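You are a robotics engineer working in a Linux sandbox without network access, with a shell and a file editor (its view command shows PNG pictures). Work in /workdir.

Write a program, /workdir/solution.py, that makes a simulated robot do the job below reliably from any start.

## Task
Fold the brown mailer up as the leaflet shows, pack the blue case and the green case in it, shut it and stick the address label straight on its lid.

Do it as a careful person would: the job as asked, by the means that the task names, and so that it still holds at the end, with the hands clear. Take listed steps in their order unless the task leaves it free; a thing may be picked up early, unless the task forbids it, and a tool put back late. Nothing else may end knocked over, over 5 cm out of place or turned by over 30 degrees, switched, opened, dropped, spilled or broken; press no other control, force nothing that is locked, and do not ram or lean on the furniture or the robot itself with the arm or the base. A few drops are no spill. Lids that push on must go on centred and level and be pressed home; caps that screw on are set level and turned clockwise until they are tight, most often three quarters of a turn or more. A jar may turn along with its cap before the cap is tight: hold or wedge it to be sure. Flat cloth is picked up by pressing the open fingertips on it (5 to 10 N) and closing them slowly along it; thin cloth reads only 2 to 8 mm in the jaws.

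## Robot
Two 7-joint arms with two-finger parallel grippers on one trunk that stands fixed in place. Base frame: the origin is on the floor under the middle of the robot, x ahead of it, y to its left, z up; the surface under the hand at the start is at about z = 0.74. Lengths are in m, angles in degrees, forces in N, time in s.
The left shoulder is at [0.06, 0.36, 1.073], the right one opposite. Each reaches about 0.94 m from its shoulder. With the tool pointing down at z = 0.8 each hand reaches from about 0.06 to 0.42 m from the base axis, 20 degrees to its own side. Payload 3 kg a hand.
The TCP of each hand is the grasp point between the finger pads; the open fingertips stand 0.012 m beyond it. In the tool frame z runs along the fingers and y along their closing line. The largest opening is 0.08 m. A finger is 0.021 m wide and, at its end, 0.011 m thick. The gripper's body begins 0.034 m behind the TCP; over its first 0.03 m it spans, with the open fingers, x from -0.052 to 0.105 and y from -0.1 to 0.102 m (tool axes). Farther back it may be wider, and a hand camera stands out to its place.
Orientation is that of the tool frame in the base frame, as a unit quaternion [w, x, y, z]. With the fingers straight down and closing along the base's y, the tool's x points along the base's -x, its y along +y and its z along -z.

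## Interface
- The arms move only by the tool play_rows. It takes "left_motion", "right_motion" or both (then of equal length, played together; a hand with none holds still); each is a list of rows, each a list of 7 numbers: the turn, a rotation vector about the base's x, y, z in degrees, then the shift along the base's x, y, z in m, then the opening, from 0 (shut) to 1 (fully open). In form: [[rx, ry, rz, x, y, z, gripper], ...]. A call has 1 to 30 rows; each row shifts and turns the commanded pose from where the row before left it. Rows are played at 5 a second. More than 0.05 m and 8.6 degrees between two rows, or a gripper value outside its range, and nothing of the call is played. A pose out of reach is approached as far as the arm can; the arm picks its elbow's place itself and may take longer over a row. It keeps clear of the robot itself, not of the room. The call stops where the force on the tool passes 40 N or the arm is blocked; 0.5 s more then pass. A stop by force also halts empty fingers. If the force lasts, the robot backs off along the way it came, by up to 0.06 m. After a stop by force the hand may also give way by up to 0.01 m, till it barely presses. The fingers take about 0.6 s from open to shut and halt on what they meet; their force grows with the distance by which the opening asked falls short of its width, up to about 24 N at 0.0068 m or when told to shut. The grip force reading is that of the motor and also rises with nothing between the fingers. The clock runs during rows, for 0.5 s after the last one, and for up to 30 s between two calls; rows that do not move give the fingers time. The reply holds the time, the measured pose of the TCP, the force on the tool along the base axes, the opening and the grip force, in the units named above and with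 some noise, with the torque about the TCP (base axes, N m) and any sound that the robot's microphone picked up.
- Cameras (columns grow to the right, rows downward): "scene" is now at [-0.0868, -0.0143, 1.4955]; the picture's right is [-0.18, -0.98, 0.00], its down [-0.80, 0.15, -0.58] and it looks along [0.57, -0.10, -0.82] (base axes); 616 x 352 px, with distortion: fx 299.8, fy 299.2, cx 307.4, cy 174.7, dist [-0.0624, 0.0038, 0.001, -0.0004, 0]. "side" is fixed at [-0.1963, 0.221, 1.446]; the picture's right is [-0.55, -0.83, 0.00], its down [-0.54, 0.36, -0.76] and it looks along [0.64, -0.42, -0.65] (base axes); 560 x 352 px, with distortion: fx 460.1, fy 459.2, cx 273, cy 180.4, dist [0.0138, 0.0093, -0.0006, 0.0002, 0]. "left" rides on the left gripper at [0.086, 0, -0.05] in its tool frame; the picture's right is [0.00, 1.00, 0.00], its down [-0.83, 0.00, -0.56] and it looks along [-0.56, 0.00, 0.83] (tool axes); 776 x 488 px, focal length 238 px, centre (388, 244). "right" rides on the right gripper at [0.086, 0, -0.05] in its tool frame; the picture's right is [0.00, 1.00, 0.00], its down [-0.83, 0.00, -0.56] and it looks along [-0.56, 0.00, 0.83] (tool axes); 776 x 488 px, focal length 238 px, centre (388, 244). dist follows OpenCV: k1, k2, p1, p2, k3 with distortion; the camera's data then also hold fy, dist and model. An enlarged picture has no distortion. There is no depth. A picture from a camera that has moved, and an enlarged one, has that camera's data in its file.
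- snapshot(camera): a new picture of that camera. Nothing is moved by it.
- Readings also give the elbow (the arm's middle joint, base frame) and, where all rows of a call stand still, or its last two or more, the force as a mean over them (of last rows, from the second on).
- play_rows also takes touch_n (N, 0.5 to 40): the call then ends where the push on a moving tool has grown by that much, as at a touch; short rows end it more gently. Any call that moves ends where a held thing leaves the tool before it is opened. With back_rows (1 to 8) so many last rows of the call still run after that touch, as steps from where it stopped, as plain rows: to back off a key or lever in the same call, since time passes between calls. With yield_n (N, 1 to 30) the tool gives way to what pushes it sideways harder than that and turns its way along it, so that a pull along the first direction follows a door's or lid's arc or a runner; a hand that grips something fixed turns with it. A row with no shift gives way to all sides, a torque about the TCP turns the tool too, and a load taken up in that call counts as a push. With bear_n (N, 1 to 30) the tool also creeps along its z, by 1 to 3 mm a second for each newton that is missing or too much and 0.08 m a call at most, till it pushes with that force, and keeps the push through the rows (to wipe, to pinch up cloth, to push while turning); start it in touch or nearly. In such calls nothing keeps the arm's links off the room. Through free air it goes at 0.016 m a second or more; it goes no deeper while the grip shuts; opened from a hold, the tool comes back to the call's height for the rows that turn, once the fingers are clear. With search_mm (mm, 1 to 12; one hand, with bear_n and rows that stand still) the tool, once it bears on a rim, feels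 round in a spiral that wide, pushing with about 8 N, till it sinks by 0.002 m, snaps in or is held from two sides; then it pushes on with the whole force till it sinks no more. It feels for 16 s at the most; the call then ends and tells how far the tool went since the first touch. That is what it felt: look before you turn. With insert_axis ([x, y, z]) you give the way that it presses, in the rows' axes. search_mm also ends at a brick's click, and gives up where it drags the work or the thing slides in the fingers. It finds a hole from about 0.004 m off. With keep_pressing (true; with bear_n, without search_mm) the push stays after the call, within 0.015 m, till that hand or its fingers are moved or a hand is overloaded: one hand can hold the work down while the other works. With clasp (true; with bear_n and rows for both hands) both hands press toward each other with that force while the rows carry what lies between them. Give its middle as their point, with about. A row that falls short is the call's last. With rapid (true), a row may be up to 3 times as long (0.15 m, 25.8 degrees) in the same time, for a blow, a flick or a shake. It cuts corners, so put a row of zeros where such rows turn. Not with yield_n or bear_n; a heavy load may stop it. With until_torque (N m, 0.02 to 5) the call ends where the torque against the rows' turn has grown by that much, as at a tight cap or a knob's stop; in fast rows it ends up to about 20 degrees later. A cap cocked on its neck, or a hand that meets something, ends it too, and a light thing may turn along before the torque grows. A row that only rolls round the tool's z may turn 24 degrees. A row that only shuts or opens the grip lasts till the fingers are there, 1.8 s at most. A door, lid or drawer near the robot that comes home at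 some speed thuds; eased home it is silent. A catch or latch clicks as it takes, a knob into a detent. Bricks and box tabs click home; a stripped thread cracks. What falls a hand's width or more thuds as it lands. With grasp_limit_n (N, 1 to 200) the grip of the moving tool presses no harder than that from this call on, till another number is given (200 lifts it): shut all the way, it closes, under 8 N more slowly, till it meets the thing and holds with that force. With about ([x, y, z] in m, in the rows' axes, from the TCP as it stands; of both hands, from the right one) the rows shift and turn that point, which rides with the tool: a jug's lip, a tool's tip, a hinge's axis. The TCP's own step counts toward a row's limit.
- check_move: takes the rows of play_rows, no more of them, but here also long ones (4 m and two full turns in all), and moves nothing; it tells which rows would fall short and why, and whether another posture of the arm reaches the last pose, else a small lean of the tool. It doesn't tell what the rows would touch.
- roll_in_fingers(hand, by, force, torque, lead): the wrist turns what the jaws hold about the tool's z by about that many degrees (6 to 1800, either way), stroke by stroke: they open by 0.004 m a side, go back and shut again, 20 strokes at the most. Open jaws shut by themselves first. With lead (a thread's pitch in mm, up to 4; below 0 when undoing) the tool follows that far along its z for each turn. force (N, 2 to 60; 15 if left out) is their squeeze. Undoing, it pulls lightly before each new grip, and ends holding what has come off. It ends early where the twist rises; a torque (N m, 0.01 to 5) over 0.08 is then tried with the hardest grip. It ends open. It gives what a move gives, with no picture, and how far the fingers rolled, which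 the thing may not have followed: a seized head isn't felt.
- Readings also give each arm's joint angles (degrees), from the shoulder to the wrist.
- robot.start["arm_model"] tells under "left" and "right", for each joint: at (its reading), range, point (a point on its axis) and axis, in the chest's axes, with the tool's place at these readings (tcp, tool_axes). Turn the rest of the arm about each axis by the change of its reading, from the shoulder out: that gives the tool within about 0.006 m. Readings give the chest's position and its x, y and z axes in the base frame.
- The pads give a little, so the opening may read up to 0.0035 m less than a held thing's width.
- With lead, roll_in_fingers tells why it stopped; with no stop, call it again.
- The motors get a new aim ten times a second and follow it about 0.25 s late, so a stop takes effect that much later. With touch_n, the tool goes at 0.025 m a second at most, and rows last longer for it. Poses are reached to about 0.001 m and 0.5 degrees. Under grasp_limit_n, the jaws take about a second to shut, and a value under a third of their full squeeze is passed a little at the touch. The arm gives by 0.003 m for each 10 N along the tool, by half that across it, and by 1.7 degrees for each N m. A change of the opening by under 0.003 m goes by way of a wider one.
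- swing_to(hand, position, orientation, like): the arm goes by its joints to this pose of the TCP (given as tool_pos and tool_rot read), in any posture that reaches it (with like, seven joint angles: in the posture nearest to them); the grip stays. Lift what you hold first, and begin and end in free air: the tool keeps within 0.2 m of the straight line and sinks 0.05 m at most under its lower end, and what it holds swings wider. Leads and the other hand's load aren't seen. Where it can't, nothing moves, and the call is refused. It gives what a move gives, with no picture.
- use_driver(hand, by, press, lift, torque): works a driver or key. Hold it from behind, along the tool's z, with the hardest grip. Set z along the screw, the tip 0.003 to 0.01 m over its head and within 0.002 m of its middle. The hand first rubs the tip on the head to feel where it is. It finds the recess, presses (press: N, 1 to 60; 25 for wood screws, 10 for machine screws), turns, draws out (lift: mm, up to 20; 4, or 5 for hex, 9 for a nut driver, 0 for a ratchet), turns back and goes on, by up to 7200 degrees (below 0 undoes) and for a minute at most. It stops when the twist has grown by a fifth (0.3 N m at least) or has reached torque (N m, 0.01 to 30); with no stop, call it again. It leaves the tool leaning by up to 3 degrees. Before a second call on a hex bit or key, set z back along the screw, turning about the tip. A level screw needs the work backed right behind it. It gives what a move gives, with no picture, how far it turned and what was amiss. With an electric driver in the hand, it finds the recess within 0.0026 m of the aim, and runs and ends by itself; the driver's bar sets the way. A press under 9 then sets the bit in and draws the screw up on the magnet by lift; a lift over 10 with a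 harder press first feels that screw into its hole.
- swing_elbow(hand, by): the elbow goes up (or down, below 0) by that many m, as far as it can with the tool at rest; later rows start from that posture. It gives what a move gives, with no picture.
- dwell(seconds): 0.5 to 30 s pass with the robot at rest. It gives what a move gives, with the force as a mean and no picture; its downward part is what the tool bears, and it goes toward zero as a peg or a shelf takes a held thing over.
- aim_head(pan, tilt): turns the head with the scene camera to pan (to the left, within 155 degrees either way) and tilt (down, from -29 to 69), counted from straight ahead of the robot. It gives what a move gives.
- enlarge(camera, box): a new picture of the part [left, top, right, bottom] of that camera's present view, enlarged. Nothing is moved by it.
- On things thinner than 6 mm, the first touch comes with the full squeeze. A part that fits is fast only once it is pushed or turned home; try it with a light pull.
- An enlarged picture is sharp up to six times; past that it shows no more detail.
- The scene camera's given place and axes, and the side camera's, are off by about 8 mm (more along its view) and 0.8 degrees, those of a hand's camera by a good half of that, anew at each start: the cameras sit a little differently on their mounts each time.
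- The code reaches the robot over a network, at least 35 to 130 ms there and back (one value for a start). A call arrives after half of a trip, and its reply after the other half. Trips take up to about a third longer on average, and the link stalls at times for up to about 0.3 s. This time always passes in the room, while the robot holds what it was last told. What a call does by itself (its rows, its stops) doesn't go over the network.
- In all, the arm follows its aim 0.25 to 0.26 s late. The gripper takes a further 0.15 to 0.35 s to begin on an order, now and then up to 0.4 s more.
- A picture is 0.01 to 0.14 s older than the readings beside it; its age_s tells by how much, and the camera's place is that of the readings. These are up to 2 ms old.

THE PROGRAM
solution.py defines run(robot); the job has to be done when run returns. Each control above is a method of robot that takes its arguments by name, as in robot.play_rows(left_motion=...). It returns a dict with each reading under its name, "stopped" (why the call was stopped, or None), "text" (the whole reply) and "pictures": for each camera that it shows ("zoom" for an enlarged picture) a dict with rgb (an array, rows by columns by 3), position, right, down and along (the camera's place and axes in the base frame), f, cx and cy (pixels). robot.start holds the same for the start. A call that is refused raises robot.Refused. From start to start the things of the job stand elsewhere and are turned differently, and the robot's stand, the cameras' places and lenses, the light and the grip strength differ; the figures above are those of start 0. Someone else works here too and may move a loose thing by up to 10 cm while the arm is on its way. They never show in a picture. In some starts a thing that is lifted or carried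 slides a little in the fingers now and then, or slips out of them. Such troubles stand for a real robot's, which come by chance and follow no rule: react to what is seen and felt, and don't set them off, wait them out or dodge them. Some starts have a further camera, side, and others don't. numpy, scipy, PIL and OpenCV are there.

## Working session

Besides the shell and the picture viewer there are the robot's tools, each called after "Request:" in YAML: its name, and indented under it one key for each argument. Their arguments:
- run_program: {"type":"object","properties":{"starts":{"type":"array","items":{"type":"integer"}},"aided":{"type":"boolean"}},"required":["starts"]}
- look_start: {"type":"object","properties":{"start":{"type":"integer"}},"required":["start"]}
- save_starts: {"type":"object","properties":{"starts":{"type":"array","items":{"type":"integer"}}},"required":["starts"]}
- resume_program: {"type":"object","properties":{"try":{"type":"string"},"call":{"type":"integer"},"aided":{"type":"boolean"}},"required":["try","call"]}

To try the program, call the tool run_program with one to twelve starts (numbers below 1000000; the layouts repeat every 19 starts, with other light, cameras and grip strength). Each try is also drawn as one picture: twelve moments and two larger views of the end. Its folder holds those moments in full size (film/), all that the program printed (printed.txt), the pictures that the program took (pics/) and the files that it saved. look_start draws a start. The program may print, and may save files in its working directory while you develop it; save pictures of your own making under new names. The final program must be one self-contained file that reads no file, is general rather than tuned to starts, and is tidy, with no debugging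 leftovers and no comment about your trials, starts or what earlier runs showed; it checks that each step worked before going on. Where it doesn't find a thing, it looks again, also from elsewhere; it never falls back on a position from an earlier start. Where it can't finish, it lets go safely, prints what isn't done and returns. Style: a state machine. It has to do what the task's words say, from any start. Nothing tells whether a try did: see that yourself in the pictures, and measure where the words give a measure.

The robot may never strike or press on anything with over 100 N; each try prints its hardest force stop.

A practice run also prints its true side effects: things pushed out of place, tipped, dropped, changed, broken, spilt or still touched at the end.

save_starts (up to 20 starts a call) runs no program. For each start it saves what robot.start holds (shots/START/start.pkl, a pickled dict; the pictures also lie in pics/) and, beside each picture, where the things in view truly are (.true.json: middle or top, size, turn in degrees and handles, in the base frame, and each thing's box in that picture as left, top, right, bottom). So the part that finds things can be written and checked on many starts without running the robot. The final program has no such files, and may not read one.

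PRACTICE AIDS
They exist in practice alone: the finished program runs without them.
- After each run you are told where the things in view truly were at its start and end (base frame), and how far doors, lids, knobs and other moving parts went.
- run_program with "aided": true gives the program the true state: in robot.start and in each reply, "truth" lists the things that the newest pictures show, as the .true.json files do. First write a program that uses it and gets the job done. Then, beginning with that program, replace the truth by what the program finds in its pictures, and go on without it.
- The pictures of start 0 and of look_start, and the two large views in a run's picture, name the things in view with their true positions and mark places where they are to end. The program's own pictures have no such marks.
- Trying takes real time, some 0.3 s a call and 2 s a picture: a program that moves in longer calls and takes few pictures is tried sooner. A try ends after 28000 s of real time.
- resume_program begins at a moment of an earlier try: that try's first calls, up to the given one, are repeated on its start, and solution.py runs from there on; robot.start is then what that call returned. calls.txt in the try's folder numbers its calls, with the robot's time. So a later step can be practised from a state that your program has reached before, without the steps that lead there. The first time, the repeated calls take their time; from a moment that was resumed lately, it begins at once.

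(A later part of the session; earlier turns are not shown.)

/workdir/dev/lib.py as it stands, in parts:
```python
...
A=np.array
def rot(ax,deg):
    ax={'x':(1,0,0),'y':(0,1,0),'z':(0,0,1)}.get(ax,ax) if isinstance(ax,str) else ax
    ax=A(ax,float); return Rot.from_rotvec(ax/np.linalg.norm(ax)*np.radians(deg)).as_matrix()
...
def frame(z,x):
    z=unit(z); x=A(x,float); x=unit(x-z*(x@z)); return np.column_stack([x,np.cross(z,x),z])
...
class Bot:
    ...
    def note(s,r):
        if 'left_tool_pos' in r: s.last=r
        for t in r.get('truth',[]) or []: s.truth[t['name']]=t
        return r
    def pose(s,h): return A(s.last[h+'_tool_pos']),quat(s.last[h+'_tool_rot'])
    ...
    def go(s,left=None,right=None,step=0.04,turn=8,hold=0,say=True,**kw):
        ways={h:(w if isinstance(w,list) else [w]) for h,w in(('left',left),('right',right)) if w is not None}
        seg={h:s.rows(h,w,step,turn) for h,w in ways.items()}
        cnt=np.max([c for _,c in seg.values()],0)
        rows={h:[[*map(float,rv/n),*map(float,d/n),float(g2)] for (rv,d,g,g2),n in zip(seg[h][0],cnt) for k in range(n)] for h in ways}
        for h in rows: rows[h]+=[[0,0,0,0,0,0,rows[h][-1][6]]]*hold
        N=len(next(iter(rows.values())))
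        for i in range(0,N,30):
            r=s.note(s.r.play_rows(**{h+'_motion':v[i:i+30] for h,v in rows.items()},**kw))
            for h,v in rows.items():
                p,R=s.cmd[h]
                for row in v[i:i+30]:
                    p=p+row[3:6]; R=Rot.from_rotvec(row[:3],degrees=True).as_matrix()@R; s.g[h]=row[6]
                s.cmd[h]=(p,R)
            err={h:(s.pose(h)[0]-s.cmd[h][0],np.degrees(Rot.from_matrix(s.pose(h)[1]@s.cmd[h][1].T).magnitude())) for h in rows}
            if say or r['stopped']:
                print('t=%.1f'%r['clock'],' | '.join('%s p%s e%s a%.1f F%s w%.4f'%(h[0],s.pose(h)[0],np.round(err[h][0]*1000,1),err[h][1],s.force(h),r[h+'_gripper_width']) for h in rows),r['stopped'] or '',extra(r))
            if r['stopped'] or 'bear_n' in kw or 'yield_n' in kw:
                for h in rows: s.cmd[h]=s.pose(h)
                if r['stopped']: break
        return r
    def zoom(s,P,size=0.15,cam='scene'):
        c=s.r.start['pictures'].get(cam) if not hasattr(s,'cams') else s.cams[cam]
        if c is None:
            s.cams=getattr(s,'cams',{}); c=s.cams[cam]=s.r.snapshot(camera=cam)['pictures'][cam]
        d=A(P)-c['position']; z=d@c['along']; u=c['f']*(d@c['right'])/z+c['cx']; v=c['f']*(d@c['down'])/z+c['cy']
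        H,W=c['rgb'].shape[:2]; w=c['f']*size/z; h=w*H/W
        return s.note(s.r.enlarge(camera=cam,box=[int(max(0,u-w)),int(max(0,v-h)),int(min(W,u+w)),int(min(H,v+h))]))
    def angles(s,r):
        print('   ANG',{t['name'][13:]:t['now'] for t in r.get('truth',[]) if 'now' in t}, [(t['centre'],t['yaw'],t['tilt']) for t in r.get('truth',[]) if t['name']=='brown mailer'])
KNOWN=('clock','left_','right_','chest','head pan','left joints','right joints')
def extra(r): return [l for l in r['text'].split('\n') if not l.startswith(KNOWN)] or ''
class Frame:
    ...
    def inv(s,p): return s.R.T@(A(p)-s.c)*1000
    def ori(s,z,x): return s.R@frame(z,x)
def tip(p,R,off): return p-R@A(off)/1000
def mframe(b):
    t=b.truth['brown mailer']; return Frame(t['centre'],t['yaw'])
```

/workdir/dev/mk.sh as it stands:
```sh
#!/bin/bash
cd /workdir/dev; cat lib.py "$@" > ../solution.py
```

Request:
run_program:
  starts: [18]
  aided: true

```text
start 18: the program ran to its end; ended at 23 s after 21 calls; force stops 0; side effects: order box is still touched; picture: runs/004_start18/film.png
truly, at the start (base frame, m): brown mailer middle [0.506, -0.101, 0.742], turned -84.0 degrees; case middle [0.502, 0.146, 0.748], turned 5.0 degrees; brown mailer inside top [0.51, -0.1, 0.743], turned -84.0 degrees; case middle [0.658, 0.142, 0.748], turned 80.0 degrees; address label middle [0.629, -0.439, 0.815], turned -58.0 degrees; brown mailer left inner wall middle [0.488, 0.075, 0.742], turned to -0.0 degrees (shut 90.0, open 0.0); brown mailer left back ear middle [0.568, 0.005, 0.742], turned to 0.0 degrees (shut 90.0, open 0.0); brown mailer left wall top middle [0.491, 0.043, 0.742], turned to -0.0 degrees (shut 90.0, open 0.0); brown mailer left lid wing middle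 [0.642, 0.006, 0.742], turned to -0.0 degrees (shut 90.0, open 0.0); guide pin middle [0.54, 0.365, 0.792], turned -90.0 degrees; brown mailer left outer wall middle [0.494, 0.011, 0.742], turned to -0.0 degrees (shut 90.0, open 0.0); guide pin middle [0.49, 0.365, 0.792], turned -90.0 degrees; brown mailer right inner wall middle [0.523, -0.276, 0.742], turned to -0.0 degrees (shut 90.0, open 0.0); label feeder middle [0.672, -0.413, 0.777], turned -58.0 degrees; brown mailer right wall top middle [0.52, -0.245, 0.742], turned to -0.0 degrees (shut 90.0, open 0.0); small black plate middle [0.655, 0.375, 0.76], turned -90.0 degrees
truly, at the end (base frame, m): brown mailer middle [0.506, -0.102, 0.741], turned -84.0 degrees; case middle [0.502, 0.146, 0.748], turned 5.0 degrees; brown mailer inside top [0.51, -0.102, 0.743], turned -84.0 degrees; case middle [0.658, 0.142, 0.748], turned 80.0 degrees; address label middle [0.629, -0.439, 0.815], turned -58.0 degrees; brown mailer right inner wall middle [0.524, -0.277, 0.742], turned to -0.0 degrees (shut 90.0, open 0.0); brown mailer right wall top middle [0.521, -0.246, 0.742], turned to -0.0 degrees (shut 90.0, open 0.0); brown mailer right outer wall middle [0.518, -0.214, 0.742], turned to 0.0 degrees (shut 90.0, open 0.0); brown mailer left outer wall middle [0.495, 0.01, 0.742], turned to 0.0 degrees (shut 90.0, open 0.0); brown mailer back wall middle [0.581, -0.094, 0.741], turned to 0.0 degrees (shut 90.0, open 0.0); brown mailer front wall middle [0.433, -0.109, 0.742], turned to 0.0 degrees (shut 90.0, open 0.0); brown mailer left back ear middle [0.569, 0.004, 0.742], turned to 0.0 degrees (shut 90.0, open 0.0); brown mailer left front ear middle [0.424, -0.01, 0.742], turned to 0.0 degrees (shut 90.0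, open 0.0); brown mailer left wall top middle [0.492, 0.042, 0.742], turned to -0.0 degrees (shut 90.0, open 0.0); brown mailer right front ear middle [0.444, -0.208, 0.742], turned to -0.0 degrees (shut 90.0, open 0.0); brown mailer right back ear middle [0.589, -0.194, 0.742], turned to 0.0 degrees (shut 90.0, open 0.0)
truly, parts that move: brown mailer left inner wall turns from 90 (shut) to 0 (open) degrees: -0 at the start, -0 to -0 on the way, -0 at the end; brown mailer left back ear turns from 90 (shut) to 0 (open) degrees: 0 at the start, 0 to 0 on the way, 0 at the end; brown mailer left wall top turns from 90 (shut) to 0 (open) degrees: -0 at the start, -0 to -0 on the way, -0 at the end; brown mailer left lid wing turns from 90 (shut) to 0 (open) degrees: -0 at the start, -0 to -0 on the way, -0 at the end; brown mailer left outer wall turns from 90 (shut) to 0 (open) degrees: -0 at the start, -0 to -0 on the way, -0 at the end; brown mailer right inner wall turns from 90 (shut) to 0 (open) degrees: -0 at the start, -0 to -0 on the way, -0 at the end; brown mailer right wall top turns from 90 (shut) to 0 (open) degrees: -0 at the start, -0 to -0 on the way, -0 at the end; brown mailer right outer wall turns from 90 (shut) to 0 (open) degrees: -0 at the start, -0 to -0 on the way, -0 at the end
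ose now lies on the row's line, as far along as the tool got ["stopped in row 8 (right hand): the force on the tool changed by as much as was asked; the commanded pose now lies on the row's line, as far along as the tool got"]
t=10.9 r p[ 0.5223 -0.2765  0.756 ] e[0.1 0.  0. ] a0.0 F[0.  1.2 0.8] w0.0800  
touch at [215.3079  -2.134    1.239 ]
t=12.1 r p[ 0.5258 -0.2749  0.7572] e[1.4 1.1 0.7] a0.0 F[-0.1  0.  -0.1] w0.0800  
t=14.1 r p[ 0.5261 -0.2727  0.7556] e[  3.3 -11.6  -0.9] a0.3 F[ 0.4 -0.4  0.1] w0.0800 stopped in row 7 (right hand): the force on the tool changed by as much as was asked; the commanded pose now lies on the row's line, as far along as the tool got ["stopped in row 7 (right hand): the force on the tool changed by as much as was asked; the commanded pose now lies on the row's line, as far along as the tool got"]
edge at [211.9259   2.0424   0.839 ]
t=15.5 r p[ 0.5261 -0.2727  0.7556] e[0. 0. 0.] a0.3 F[ 0.2 -0.6 -0.3] w0.0800  
t=17.1 r p[ 0.5228 -0.2708  0.7601] e[-1.2  1.6  0.6] a0.3 F[ 0.5 -0.1 -0.2] w0.0800  
   ANG {'right inner wall': -0.0, 'right wall top': -0.0, 'right outer wall': 0.0, 'left outer wall': 0.0, 'back wall': 0.0, 'front wall': 0.0, 'left back ear': 0.0, 'left front ear': 0.0, 'right front ear': -0.0, 'left wall top': -0.0, 'right back ear': 0.0} [([0.506, -0.102, 0.741], -84.0, 0)]
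t=18.8 r p[ 0.5233 -0.2719  0.7639] e[-0.6 -0.5 -0.6] a0.3 F[ 0.1  0.4 -0.2] w0.0800  
   ANG {'right inner wall': -0.0, 'right wall top': -0.0, 'right outer wall': 0.0, 'left outer wall': 0.0, 'back wall': 0.0, 'front wall': 0.0, 'left back ear': 0.0, 'left front ear': 0.0, 'left wall top': -0.0, 'right front ear': -0.0, 'right back ear': 0.0} [([0.506, -0.102, 0.741], -84.0, 0)]
t=20.8 r p[ 0.5227 -0.2692  0.7722] e[-1.1  0.7  0.7] a0.3 F[ 0.1 -1.  -0.1] w0.0800  
   ANG {'right inner wall': -0.0, 'right wall top': -0.0, 'right outer wall': 0.0, 'left outer wall': 0.0, 'back wall': 0.0, 'front wall': 0.0, 'left back ear': 0.0, 'left front ear': 0.0, 'left wall top': -0.0, 'right front ear': -0.0, 'right back ear': 0.0} [([0.506, -0.102, 0.741], -84.0, 0)]
t=23.1 r p[ 0.5215 -0.266   0.7812] e[-1.9  0.9 -0.3] a0.3 F[-0.7 -0.2  1.6] w0.0800  
   ANG {'right inner wall': -0.0, 'right wall top': -0.0, 'right outer wall': 0.0, 'left outer wall': 0.0, 'back wall': 0.0, 'front wall': 0.0, 'left back ear': 0.0, 'left front ear': 0.0, 'left wall top': -0.0, 'right front ear': -0.0, 'right back ear': 0.0} [([0.506, -0.102, 0.741], -84.0, 0)]
```

```bash
cd /workdir; python3 dev/mont.py last 3 1
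```

```text
/workdir/runs/004_start18 9
```

View /tmp/m.png

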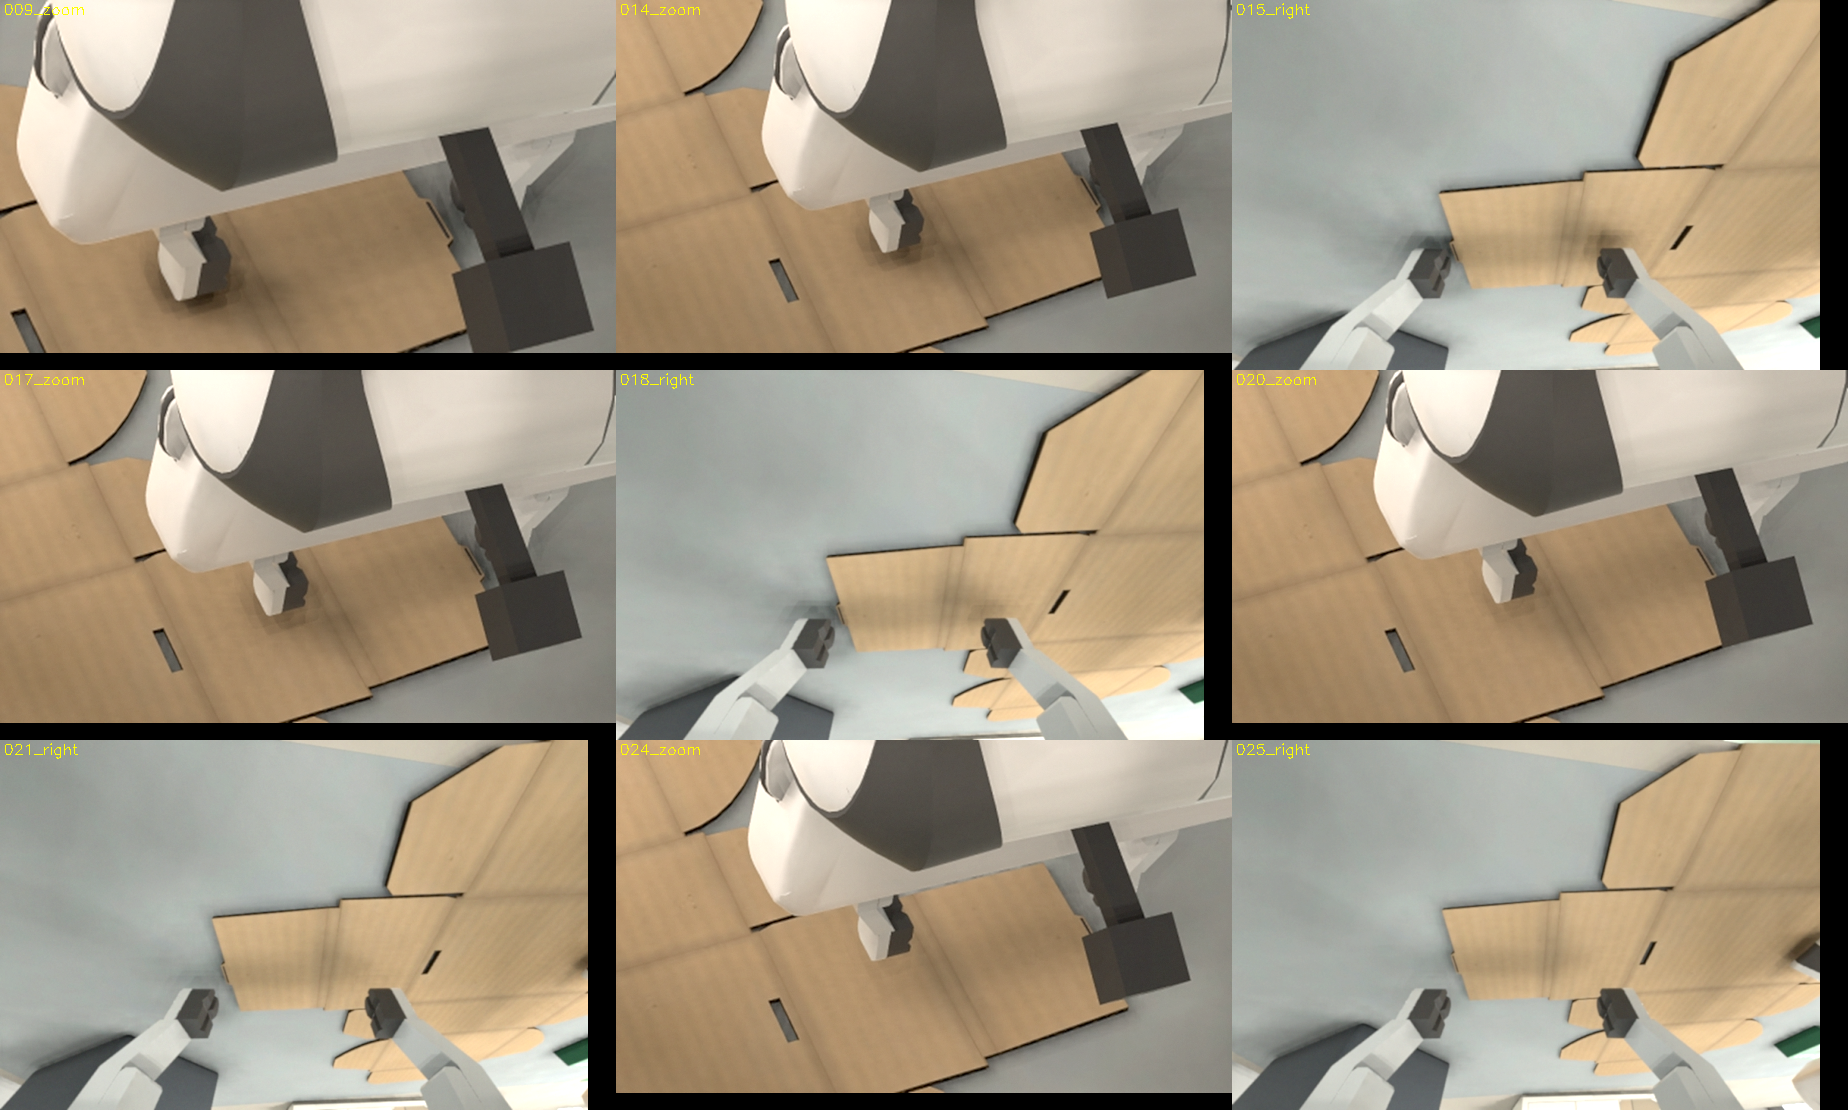

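```bash
cd /workdir/dev; head -12 ../runs/004_start18/printed.txt | cut -c1-200; python3 - <<'E'
import re
s=open('lib.py').read()
s=s.replace("r['stopped'] or '',extra(r))","extra(r))")
s=s.replace("def extra(r): return [l for l in","def extra(r): return [l[:110] for l in")
s=s.replace("{t['name'][13:]:t['now'] for t in r.get('truth',[]) if 'now' in t}","' '.join('%s=%.0f'%(''.join(w[0] for w in t['name'][13:].split()),t['now']) for t in r.get('truth',[]) if 'now' in t)")
open('lib.py','w').write(s)
E
cat > e2.py <<'E'
def run(robot):
    b=Bot(robot); M=Frame([0.506,-0.102],-84)
    RR=M.R@rot('y',4)@frame([0,0,-1],[0,-1,0])
    sg=np.sign(RR[:,1]@M.R[:,0]); off=[0,40*sg,12]
    def q(): return M.inv(b.pose('right')[0]+RR@A(off)/1000)
    z0=1.2
    for x in (210,208,206,205,204):
        b.go(right=(tip(M(x,0,z0),RR,off),),step=0.002,hold=3); print(q())
    for dx,dz in((-0.5,3),(-1.5,8),(-3,15),(-6,25)):
        b.go(right=(tip(M(x+dx,0,z0+dz),RR,off),),step=0.002,hold=3); print(q())
        b.angles(robot.snapshot(camera='right'))
E
./mk.sh e2.py; cat ../runs/004_start18/calls.txt | head -10
```

```text
[[-0.9945 -0.1043 -0.0073]
 [-0.1045  0.9921  0.0694]
 [ 0.      0.0698 -0.9976]] [[-0.0987  0.9945  0.0345]
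 [ 0.9387  0.1045 -0.3285]
 [-0.3304  0.     -0.9439]]
t=3.6 l p[ 0.5018 -0.0574  0.7675] e[ 0.4 -0.1  1.2] a0.3 F[0.1 0.3 0.4] w0.0000 | r p[ 0.5234 -0.2762  0.7662] e[-1.  -0.2 -0.6] a0.3 F[ 0.4 -0.2  0.2] w0.0800  
t=5.7 l p[ 0.5018 -0.0577  0.7583] e[ 0.4 -0.4 12. ] a0.2 F[-0.1  0.   1.1] w0.0000 stopped in row 7 (left hand): the force on the tool changed by as much as was asked; the commanded pose now lies on 
t=7.4 l p[ 0.5034 -0.0579  0.7579] e[ 1.6 -0.2 -0.4] a0.2 F[-2.8  1.7  6.4] w0.0000  
t=9.6 r p[ 0.5222 -0.2765  0.756 ] e[-2.2 -0.5  9.2] a0.3 F[-0.4  0.7 -0.3] w0.0800 stopped in row 8 (right hand): the force on the tool changed by as much as was asked; the commanded pose now lies on
t=10.9 r p[ 0.5223 -0.2765  0.756 ] e[0.1 0.  0. ] a0.0 F[0.  1.2 0.8] w0.0800  
touch at [215.3079  -2.134    1.239 ]
t=12.1 r p[ 0.5258 -0.2749  0.7572] e[1.4 1.1 0.7] a0.0 F[-0.1  0.  -0.1] w0.0800  
1 3.6 s play_rows
2 5.7 s play_rows
3 7.4 s play_rows
4 9.6 s play_rows
5 10.9 s play_rows
6 12.1 s play_rows
7 12.2 s enlarge
8 14.1 s play_rows
9 15.5 s play_rows
10 17.1 s play_rows
```

Request:
resume_program:
  try: "004_start18"
  call: 9
  aided: true

```text
start 18: the program ran to its end; ended at 31 s after 13 calls; force stops 0; side effects: order box is still touched; picture: runs/005_start18/film.png
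truly, at the start (base frame, m): brown mailer middle [0.506, -0.101, 0.742], turned -84.0 degrees; case middle [0.502, 0.146, 0.748], turned 5.0 degrees; brown mailer inside top [0.51, -0.1, 0.743], turned -84.0 degrees; case middle [0.658, 0.142, 0.748], turned 80.0 degrees; address label middle [0.629, -0.439, 0.815], turned -58.0 degrees; brown mailer left inner wall middle [0.488, 0.075, 0.742], turned to -0.0 degrees (shut 90.0, open 0.0); brown mailer left back ear middle [0.568, 0.005, 0.742], turned to 0.0 degrees (shut 90.0, open 0.0); brown mailer left wall top middle [0.491, 0.043, 0.742], turned to -0.0 degrees (shut 90.0, open 0.0); brown mailer left lid wing middle [0.642, 0.006, 0.742], turned to -0.0 degrees (shut 90.0, open 0.0); guide pin middle [0.54, 0.365, 0.792], turned -90.0 degrees; brown mailer left outer wall middle [0.494, 0.011, 0.742], turned to -0.0 degrees (shut 90.0, open 0.0); guide pin middle [0.49, 0.365, 0.792], turned -90.0 degrees; brown mailer right inner wall middle [0.523, -0.276, 0.742], turned to -0.0 degrees (shut 90.0, open 0.0); label feeder middle [0.672, -0.413, 0.777], turned -58.0 degrees; brown mailer right wall top middle [0.52, -0.245, 0.742], turned to -0.0 degrees (shut 90.0, open 0.0); small black plate middle [0.655, 0.375, 0.76], turned -90.0 degrees
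truly, at the end (base frame, m): brown mailer middle [0.507, -0.101, 0.741], turned -84.0 degrees; case middle [0.502, 0.146, 0.748], turned 5.0 degrees; brown mailer inside top [0.511, -0.101, 0.743], turned -84.0 degrees; case middle [0.658, 0.142, 0.748], turned 80.0 degrees; address label middle [0.629, -0.439, 0.815], turned -58.0 degrees; brown mailer right wall top middle [0.522, -0.245, 0.742], turned to 0.6 degrees (shut 90.0, open 0.0); brown mailer right inner wall middle [0.525, -0.277, 0.742], turned to 0.7 degrees (shut 90.0, open 0.0); brown mailer right outer wall middle [0.518, -0.213, 0.741], turned to -0.0 degrees (shut 90.0, open 0.0); brown mailer left outer wall middle [0.495, 0.011, 0.742], turned to 0.0 degrees (shut 90.0, open 0.0); brown mailer back wall middle [0.581, -0.094, 0.741], turned to 0.0 degrees (shut 90.0, open 0.0); brown mailer front wall middle [0.433, -0.109, 0.742], turned to 0.1 degrees (shut 90.0, open 0.0); brown mailer left back ear middle [0.569, 0.005, 0.742], turned to 0.0 degrees (shut 90.0, open 0.0); brown mailer left front ear middle [0.424, -0.01, 0.742], turned to 0.0 degrees (shut 90.0, open 0.0); brown mailer right front ear middle [0.444, -0.208, 0.742], turned to 0.0 degrees (shut 90.0, open 0.0); brown mailer right back ear middle [0.589, -0.193, 0.742], turned to 0.0 degrees (shut 90.0, open 0.0); brown mailer left wall top middle [0.492, 0.043, 0.742], turned to -0.0 degrees (shut 90.0, open 0.0)
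truly, parts that move: brown mailer left inner wall turns from 90 (shut) to 0 (open) degrees: -0 at the start, -0 to -0 on the way, -0 at the end; brown mailer left back ear turns from 90 (shut) to 0 (open) degrees: 0 at the start, 0 to 0 on the way, 0 at the end; brown mailer left wall top turns from 90 (shut) to 0 (open) degrees: -0 at the start, -0 to -0 on the way, -0 at the end; brown mailer left lid wing turns from 90 (shut) to 0 (open) degrees: -0 at the start, -0 to -0 on the way, -0 at the end; brown mailer left outer wall turns from 90 (shut) to 0 (open) degrees: -0 at the start, -0 to -0 on the way, -0 at the end; brown mailer right inner wall turns from 90 (shut) to 0 (open) degrees: -0 at the start, -0 to -0 on the way, -0 at the end; brown mailer right wall top turns from 90 (shut) to 0 (open) degrees: -0 at the start, -0 to -0 on the way, -0 at the end; brown mailer right outer wall turns from 90 (shut) to 0 (open) degrees: -0 at the start, -0 to -0 on the way, -0 at the end
t=17.2 r p[ 0.5227 -0.2717  0.7548] e[-1.2  0.3 -1.2] a0.0 F[1.3 0.6 0.6] w0.0800 
[209.5815  -1.13     0.039 ]
t=18.5 r p[ 0.5236 -0.2699  0.7568] e[-0.1  0.1  0.8] a0.0 F[-1.5 -0.2  0.4] w0.0800 
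[207.8854  -0.0467   2.039 ]
t=19.9 r p[ 0.5229 -0.2692  0.7553] e[-0.5 -1.2 -0.7] a0.3 F[-1.3 -1.7  0.3] w0.0800 
[207.1161  -0.6697   0.539 ]
t=21.3 r p[ 0.5225 -0.269   0.7555] e[-0.8 -2.  -0.5] a0.2 F[-0.5 -3.7  0. ] w0.0800 
[206.8754  -1.0466   0.739 ]
t=22.7 r p[ 0.5229 -0.2688  0.7562] e[-0.3 -2.8  0.2] a0.3 F[-0.1 -4.8 -0.9] w0.0800 
[206.7183  -0.6279   1.439 ]
t=24.2 r p[ 0.5217 -0.2685  0.759 ] e[-1.5 -3.   0. ] a0.3 F[ 0.2 -6.3  0. ] w0.0800 
[206.2945  -1.79     4.239 ]
   ANG riw=0 rwt=0 row=1 low=0 bw=0 fw=0 lbe=0 lfe=0 rfe=0 rbe=0 lwt=-0 [([0.507, -0.101, 0.741], -84.0, 0)]
t=26.1 r p[ 0.5222 -0.2664  0.7647] e[-0.9 -1.9  0.7] a0.4 F[-0.1 -7.4  0.4] w0.0800 
[204.2582  -1.0732   9.939 ]
   ANG riw=3 rwt=3 row=2 low=0 bw=0 fw=0 lbe=0 lfe=0 rfe=0 rbe=0 lwt=-0 [([0.507, -0.101, 0.741], -84.0, 0)]
t=28.2 r p[ 0.5223 -0.2625  0.7707] e[-0.6  0.5 -0.3] a0.1 F[-0.9 -0.2  0.1] w0.0800 
[200.3901  -0.5661  15.939 ]
   ANG riw=1 rwt=1 row=-0 low=0 bw=0 fw=0 lbe=0 lfe=0 rfe=0 rbe=0 lwt=-0 [([0.507, -0.101, 0.741], -84.0, 0)]
t=30.7 r p[ 0.5218 -0.2592  0.781 ] e[-0.8  0.9  0. ] a0.1 F[0.2 0.  0.1] w0.0800 
[197.0559  -0.7184  26.239 ]
   ANG rwt=1 riw=1 row=-0 low=0 bw=0 fw=0 lbe=0 lfe=0 rfe=0 rbe=0 lwt=-0 [([0.507, -0.101, 0.741], -84.0, 0)]
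```

```bash
cd /workdir; python3 dev/mont.py last 2 1
```

```text
/workdir/runs/005_start18 4
```

View /tmp/m.png

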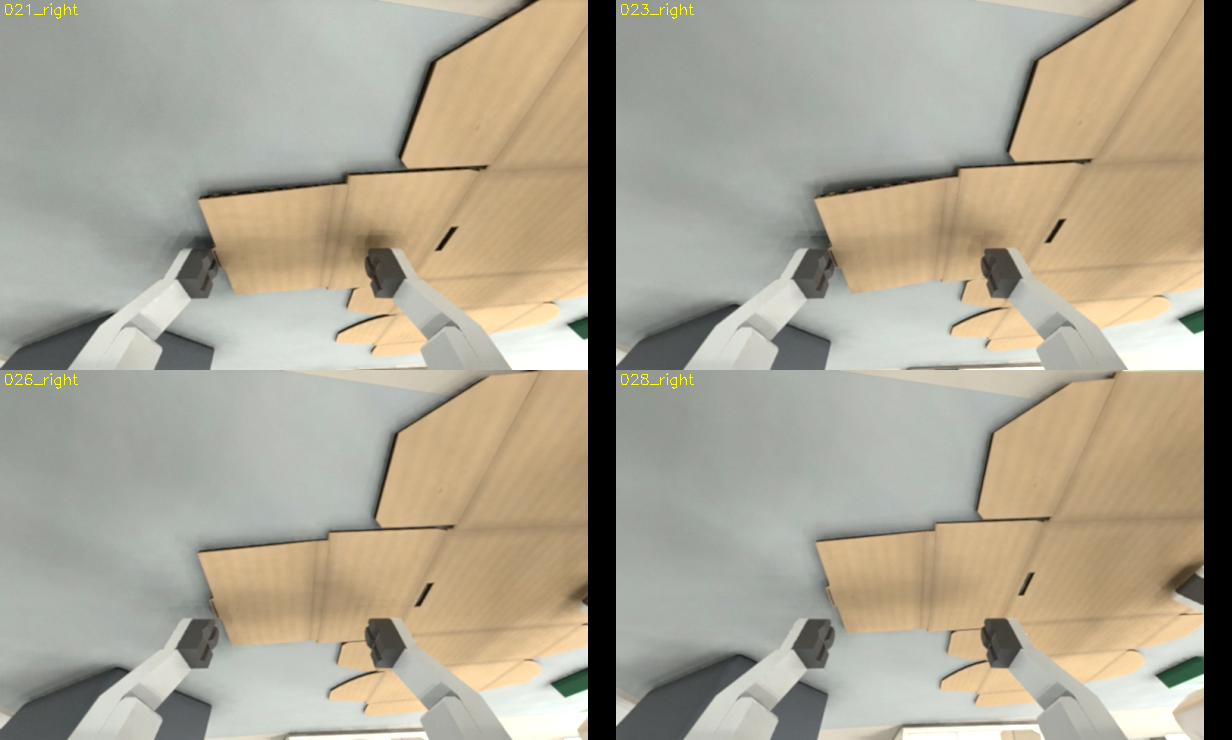

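```bash
cd /workdir/dev; cat > e3.py <<'E'
def run(robot):
    b=Bot(robot); M=mframe(b)
    RL=M.ori([0.6,0,-1],[-1,0,0])
    def Rr(l): return M.R@rot('x',-l)@frame([0,0,-1],[1,0,0])
    RR=Rr(20)
    sg=np.sign(RR[:,1]@M.R[:,1]); off=[0,12*sg,12]
    def q(): return M.inv(b.pose('right')[0]+b.pose('right')[1]@A(off)/1000)
    def P(y,z,R,x=50): return (tip(M(x,y,z),R,off),R)
    b.go(left=[(tip(M(-60,10,120),RL,[0,0,12]),RL,0),(tip(M(-60,10,15),RL,[0,0,12]),)],right=[(*P(-110,120,RR),0),P(-110,10,RR)])
    b.go(left=(b.cmd['left'][0]-[0,0,0.02],),step=0.002,touch_n=4)
    b.go(left=(b.cmd['left'][0]-[0,0,0.003],),hold=3)
    b.go(right=(b.cmd['right'][0]-[0,0,0.02],),step=0.002,touch_n=4)
    print('touch at',q()); z0=q()[2]+0.3
    for y in (-106,-104,-102,-100):
        b.go(right=P(y,z0,RR),step=0.002,hold=3); print(q())
    L=45.6-y*-1; L=-y-45.6
    for th in (5,10,20,30,40):
        t=np.radians(th)
        b.go(right=P(-45.6-L*np.cos(t),z0+L*np.sin(t),Rr(20+th*0.3)),step=0.003,hold=3); print(q())
        b.angles(b.zoom(M(30,-70,20),0.1))
    b.go(right=P(-120,40,RR),step=0.01,hold=3)
    b.angles(b.zoom(M(30,-70,20),0.1))
E
./mk.sh e3.py
```

```text
(no output)
```

Request:
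run_program:
  starts: [18]
  aided: true

```text
start 18: the program ran to its end; ended at 29 s after 20 calls; force stops 0; side effects: order box is still touched; picture: runs/006_start18/film.png
truly, at the start (base frame, m): brown mailer middle [0.506, -0.101, 0.742], turned -84.0 degrees; case middle [0.502, 0.146, 0.748], turned 5.0 degrees; brown mailer inside top [0.51, -0.1, 0.743], turned -84.0 degrees; case middle [0.658, 0.142, 0.748], turned 80.0 degrees; address label middle [0.629, -0.439, 0.815], turned -58.0 degrees; brown mailer left inner wall middle [0.488, 0.075, 0.742], turned to -0.0 degrees (shut 90.0, open 0.0); brown mailer left back ear middle [0.568, 0.005, 0.742], turned to 0.0 degrees (shut 90.0, open 0.0); brown mailer left wall top middle [0.491, 0.043, 0.742], turned to -0.0 degrees (shut 90.0, open 0.0); brown mailer left lid wing middle [0.642, 0.006, 0.742], turned to -0.0 degrees (shut 90.0, open 0.0); guide pin middle [0.54, 0.365, 0.792], turned -90.0 degrees; brown mailer left outer wall middle [0.494, 0.011, 0.742], turned to -0.0 degrees (shut 90.0, open 0.0); guide pin middle [0.49, 0.365, 0.792], turned -90.0 degrees; brown mailer right inner wall middle [0.523, -0.276, 0.742], turned to -0.0 degrees (shut 90.0, open 0.0); label feeder middle [0.672, -0.413, 0.777], turned -58.0 degrees; brown mailer right wall top middle [0.52, -0.245, 0.742], turned to -0.0 degrees (shut 90.0, open 0.0); small black plate middle [0.655, 0.375, 0.76], turned -90.0 degrees
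truly, at the end (base frame, m): brown mailer middle [0.51, -0.102, 0.741], turned -84.0 degrees; case middle [0.502, 0.146, 0.748], turned 5.0 degrees; brown mailer inside top [0.514, -0.101, 0.743], turned -84.0 degrees; case middle [0.658, 0.142, 0.748], turned 80.0 degrees; address label middle [0.629, -0.439, 0.815], turned -58.0 degrees; brown mailer left outer wall middle [0.498, 0.01, 0.742], turned to 0.0 degrees (shut 90.0, open 0.0); brown mailer left back ear middle [0.571, 0.005, 0.742], turned to 0.0 degrees (shut 90.0, open 0.0); brown mailer left wall top middle [0.494, 0.042, 0.742], turned to -0.0 degrees (shut 90.0, open 0.0); brown mailer left front ear middle [0.427, -0.011, 0.742], turned to 0.0 degrees (shut 90.0, open 0.0); brown mailer front wall middle [0.436, -0.11, 0.742], turned to 0.0 degrees (shut 90.0, open 0.0); brown mailer right front ear middle [0.449, -0.209, 0.742], turned to 0.0 degrees (shut 90.0, open 0.0); brown mailer back wall middle [0.584, -0.093, 0.742], turned to 0.0 degrees (shut 90.0, open 0.0); brown mailer left inner wall middle [0.49, 0.073, 0.742], turned to -0.0 degrees (shut 90.0, open 0.0); brown mailer left lid wing middle [0.646, 0.007, 0.742], turned to 0.0 degrees (shut 90.0, open 0.0); brown mailer right outer wall middle [0.523, -0.214, 0.742], turned to 0.0 degrees (shut 90.0, open 0.0); brown mailer lid middle [0.657, -0.085, 0.742], turned to -0.0 degrees (shut 90.0, open 0.0)
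truly, parts that move: brown mailer left inner wall turns from 90 (shut) to 0 (open) degrees: -0 at the start, -0 to -0 on the way, -0 at the end; brown mailer left back ear turns from 90 (shut) to 0 (open) degrees: 0 at the start, 0 to 0 on the way, 0 at the end; brown mailer left wall top turns from 90 (shut) to 0 (open) degrees: -0 at the start, -0 to -0 on the way, -0 at the end; brown mailer left lid wing turns from 90 (shut) to 0 (open) degrees: -0 at the start, -0 to -0 on the way, 0 at the end; brown mailer left outer wall turns from 90 (shut) to 0 (open) degrees: -0 at the start, -0 to -0 on the way, -0 at the end; brown mailer right inner wall turns from 90 (shut) to 0 (open) degrees: -0 at the start, -0 to -0 on the way, -0 at the end; brown mailer right wall top turns from 90 (shut) to 0 (open) degrees: -0 at the start, -0 to -0 on the way, -0 at the end; brown mailer right front ear turns from 90 (shut) to 0 (open) degrees: -0 at the start, -0 to -0 on the way, 0 at the end
t=4.5 l p[ 0.5087 -0.0352  0.7665] e[-0.3 -1.1  1.2] a0.3 F[0.1 0.5 0. ] w0.0000 | r p[ 0.3927 -0.1639  0.7651] e[-2.  -0.9 -0.3] a0.0 F[0.3 0.  0. ] w0.0001 
t=6.3 l p[ 0.5093 -0.0345  0.7588] e[ 0.3 -0.4 13.5] a0.3 F[-0.3  0.9  1.1] w0.0000 ['stopped in row 6 (left hand): the force on the tool changed by as much as was asked; the commanded pose now li']
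t=7.7 l p[ 0.5093 -0.0346  0.7585] e[ 0.  -0.1  2.7] a0.3 F[-1.6  1.7  5.8] w0.0000 
t=10.6 r p[ 0.3927 -0.1649  0.7461] e[-2.  -1.9  0.7] a0.2 F[-0.5  0.3  1.7] w0.0001 ['stopped in row 10 (right hand): the force on the tool changed by as much as was asked; the commanded pose now ']
touch at [  51.7361 -112.1814   -9.2781]
t=12.6 r p[ 0.3977 -0.1624  0.7453] e[-1.   0.2 -1.1] a0.2 F[-0.5 -0.2  0. ] w0.0001 
[  49.7725 -106.9475  -10.0781]
t=14.0 r p[ 0.4012 -0.1609  0.7458] e[ 0.5  1.4 -0.6] a0.2 F[-1.5  0.   1.4] w0.0001 
[  48.6465 -103.3099   -9.5781]
t=15.3 r p[ 0.4015 -0.161   0.7459] e[-1.2  1.1 -0.5] a0.1 F[-5.3  0.7  1.7] w0.0001 
[  48.7292 -103.0418   -9.4874]
t=16.7 r p[ 0.4016 -0.161   0.7459] e[-3.   0.9 -0.5] a0.3 F[-10.2  -0.1   3.6] w0.0001 
[  48.8173 -102.9919   -9.5102]
t=18.3 r p[ 0.4022 -0.1617  0.7507] e[-3.1  0.2 -0.6] a0.4 F[-5.6  0.4 -2. ] w0.0001 
[  49.4982 -102.9143   -4.9083]
   ANG low=0 fw=0 rfe=0 lbe=0 lwt=-0 lfe=0 bw=0 liw=-0 row=0 llw=0 rwt=-0 [([0.508, -0.101, 0.741], -84.0, 0)]
t=20.2 r p[ 0.4064 -0.1614  0.7574] e[0.1 0.4 1.2] a0.1 F[-0.5  0.4 -0.2] w0.0001 
[ 49.6581 -98.9938   1.672 ]
   ANG low=0 fw=-0 rfe=0 lbe=0 lwt=-0 lfe=0 bw=0 liw=-0 row=0 llw=0 rwt=-0 [([0.509, -0.101, 0.741], -83.0, 0)]
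t=22.2 r p[ 0.4091 -0.1609  0.7656] e[-0.4  0.5 -0.1] a0.2 F[ 0.1  0.1 -0.6] w0.0001 
[ 49.4211 -97.0623   9.5689]
   ANG low=0 fw=0 rfe=0 lbe=0 lwt=-0 lfe=0 bw=0 liw=-0 row=0 llw=0 rwt=-0 [([0.509, -0.101, 0.741], -83.0, 0)]
t=24.3 r p[ 0.413  -0.1597  0.7753] e[-1.4  1.2  0.8] a0.3 F[ 0.3  0.7 -0.6] w0.0001 
[ 48.5948 -93.9848  18.9766]
   ANG low=0 fw=0 rfe=0 lbe=0 lwt=-0 lfe=0 bw=0 liw=-0 row=0 llw=0 rwt=-0 [([0.51, -0.101, 0.741], -83.0, 0)]
t=26.3 r p[ 0.4201 -0.1603  0.7819] e[-0.5 -0.1 -0.6] a0.2 F[-0.1  0.3  0.4] w0.0001 
[ 49.9761 -87.8012  25.3665]
   ANG low=0 fw=0 rfe=0 lbe=0 lwt=-0 lfe=0 bw=0 liw=-0 row=0 rwt=-0 llw=0 [([0.51, -0.102, 0.741], -84.0, 0)]
t=28.4 r p[ 0.3843 -0.1628  0.7965] e[-0.5  1.2  1.1] a0.3 F[-0.4  0.1  0.1] w0.0001 
   ANG low=0 lbe=0 lwt=-0 lfe=0 fw=0 rfe=0 bw=0 liw=-0 llw=0 row=0 l=-0 [([0.51, -0.102, 0.741], -84.0, 0)]
```

```bash
cd /workdir; python3 dev/mont.py last 3 0.8; cat $(ls -d runs/* | tail -1)/printed.txt | head -12 | cut -c1-150
```

```text
/workdir/runs/006_start18 6
t=4.5 l p[ 0.5087 -0.0352  0.7665] e[-0.3 -1.1  1.2] a0.3 F[0.1 0.5 0. ] w0.0000 | r p[ 0.3927 -0.1639  0.7651] e[-2.  -0.9 -0.3] a0.0 F[0.3 0.  0. ] 
t=6.3 l p[ 0.5093 -0.0345  0.7588] e[ 0.3 -0.4 13.5] a0.3 F[-0.3  0.9  1.1] w0.0000 ['stopped in row 6 (left hand): the force on the tool changed by a
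t=7.7 l p[ 0.5093 -0.0346  0.7585] e[ 0.  -0.1  2.7] a0.3 F[-1.6  1.7  5.8] w0.0000 
t=10.6 r p[ 0.3927 -0.1649  0.7461] e[-2.  -1.9  0.7] a0.2 F[-0.5  0.3  1.7] w0.0001 ['stopped in row 10 (right hand): the force on the tool changed b
touch at [  51.7361 -112.1814   -9.2781]
t=12.6 r p[ 0.3977 -0.1624  0.7453] e[-1.   0.2 -1.1] a0.2 F[-0.5 -0.2  0. ] w0.0001 
[  49.7725 -106.9475  -10.0781]
t=14.0 r p[ 0.4012 -0.1609  0.7458] e[ 0.5  1.4 -0.6] a0.2 F[-1.5  0.   1.4] w0.0001 
[  48.6465 -103.3099   -9.5781]
t=15.3 r p[ 0.4015 -0.161   0.7459] e[-1.2  1.1 -0.5] a0.1 F[-5.3  0.7  1.7] w0.0001 
[  48.7292 -103.0418   -9.4874]
t=16.7 r p[ 0.4016 -0.161   0.7459] e[-3.   0.9 -0.5] a0.3 F[-10.2  -0.1   3.6] w0.0001 
```

View /tmp/m.png

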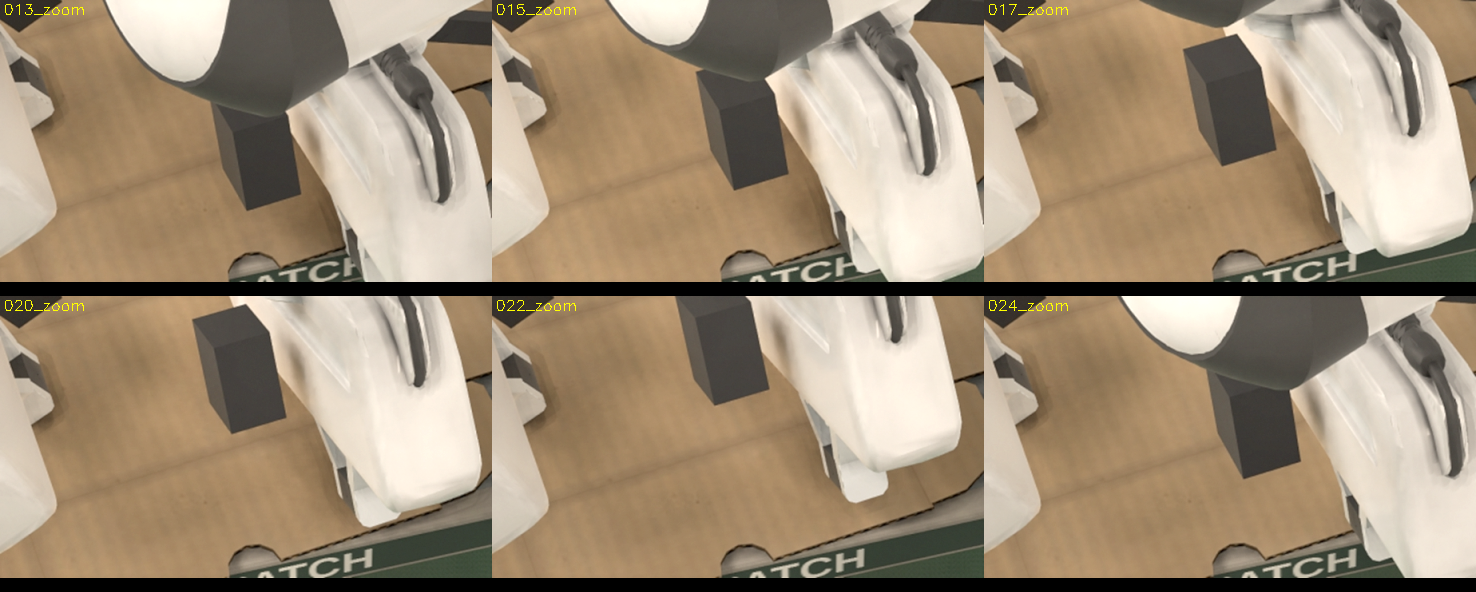

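```bash
cd /workdir/dev; cat > e4.py <<'E'
def run(robot):
    b=Bot(robot)
    b.angles(b.zoom([0.5,-0.1,0.75],0.2,'scene')) if 0 else 0
    M=Frame([0.506,-0.102],-84)
    b.go(right=(b.cmd['right'][0]+[-0.06,0,0.03],))
    b.go(left=(b.cmd['left'][0]-[0,0,0.003],),hold=3)
    b.go(left=(b.cmd['left'][0]+M.R@[0,-0.03,0],),step=0.005,hold=3)
    r=b.note(robot.snapshot(camera='scene')); b.cams={'scene':r['pictures']['scene']}; b.angles(r)
    M=mframe(b)
    def Rr(l): return M.R@rot('x',-l)@frame([0,0,-1],[1,0,0])
    RR=Rr(-55)
    sg=np.sign(Rr(0)[:,1]@M.R[:,1]); off=[0,12*sg,12]
    def q(): return M.inv(b.pose('right')[0]+b.pose('right')[1]@A(off)/1000)
    def P(y,z,R=RR,x=40): return (tip(M(x,y,z),R,off),R)
    def arc(th,L=48,d=1.5):
        t=np.radians(th); return (-45.6-L*np.cos(t)-d*np.sin(t),1.5+L*np.sin(t)-d*np.cos(t))
    b.go(right=[P(-140,20),P(-125,-8),P(-94,-5)],step=0.02,hold=2)
    def ang():
        r=b.note(robot.snapshot(camera='right')); b.angles(r)
    last=0
    for th,back in((20,0),(45,0),(90,30),(120,50),(150,60)):
        b.go(right=[P(*arc(t)) for t in np.linspace(last,th,8)[1:]],step=0.01,hold=5); ang()
        b.go(right=[P(*arc(t)) for t in np.linspace(th,back,6)[1:]],step=0.02,hold=5); ang()
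        last=back
    robot.dwell(seconds=10); ang()
    b.zoom(M(0,-40,20),0.15)
E
./mk.sh e4.py
```

```text
(no output)
```

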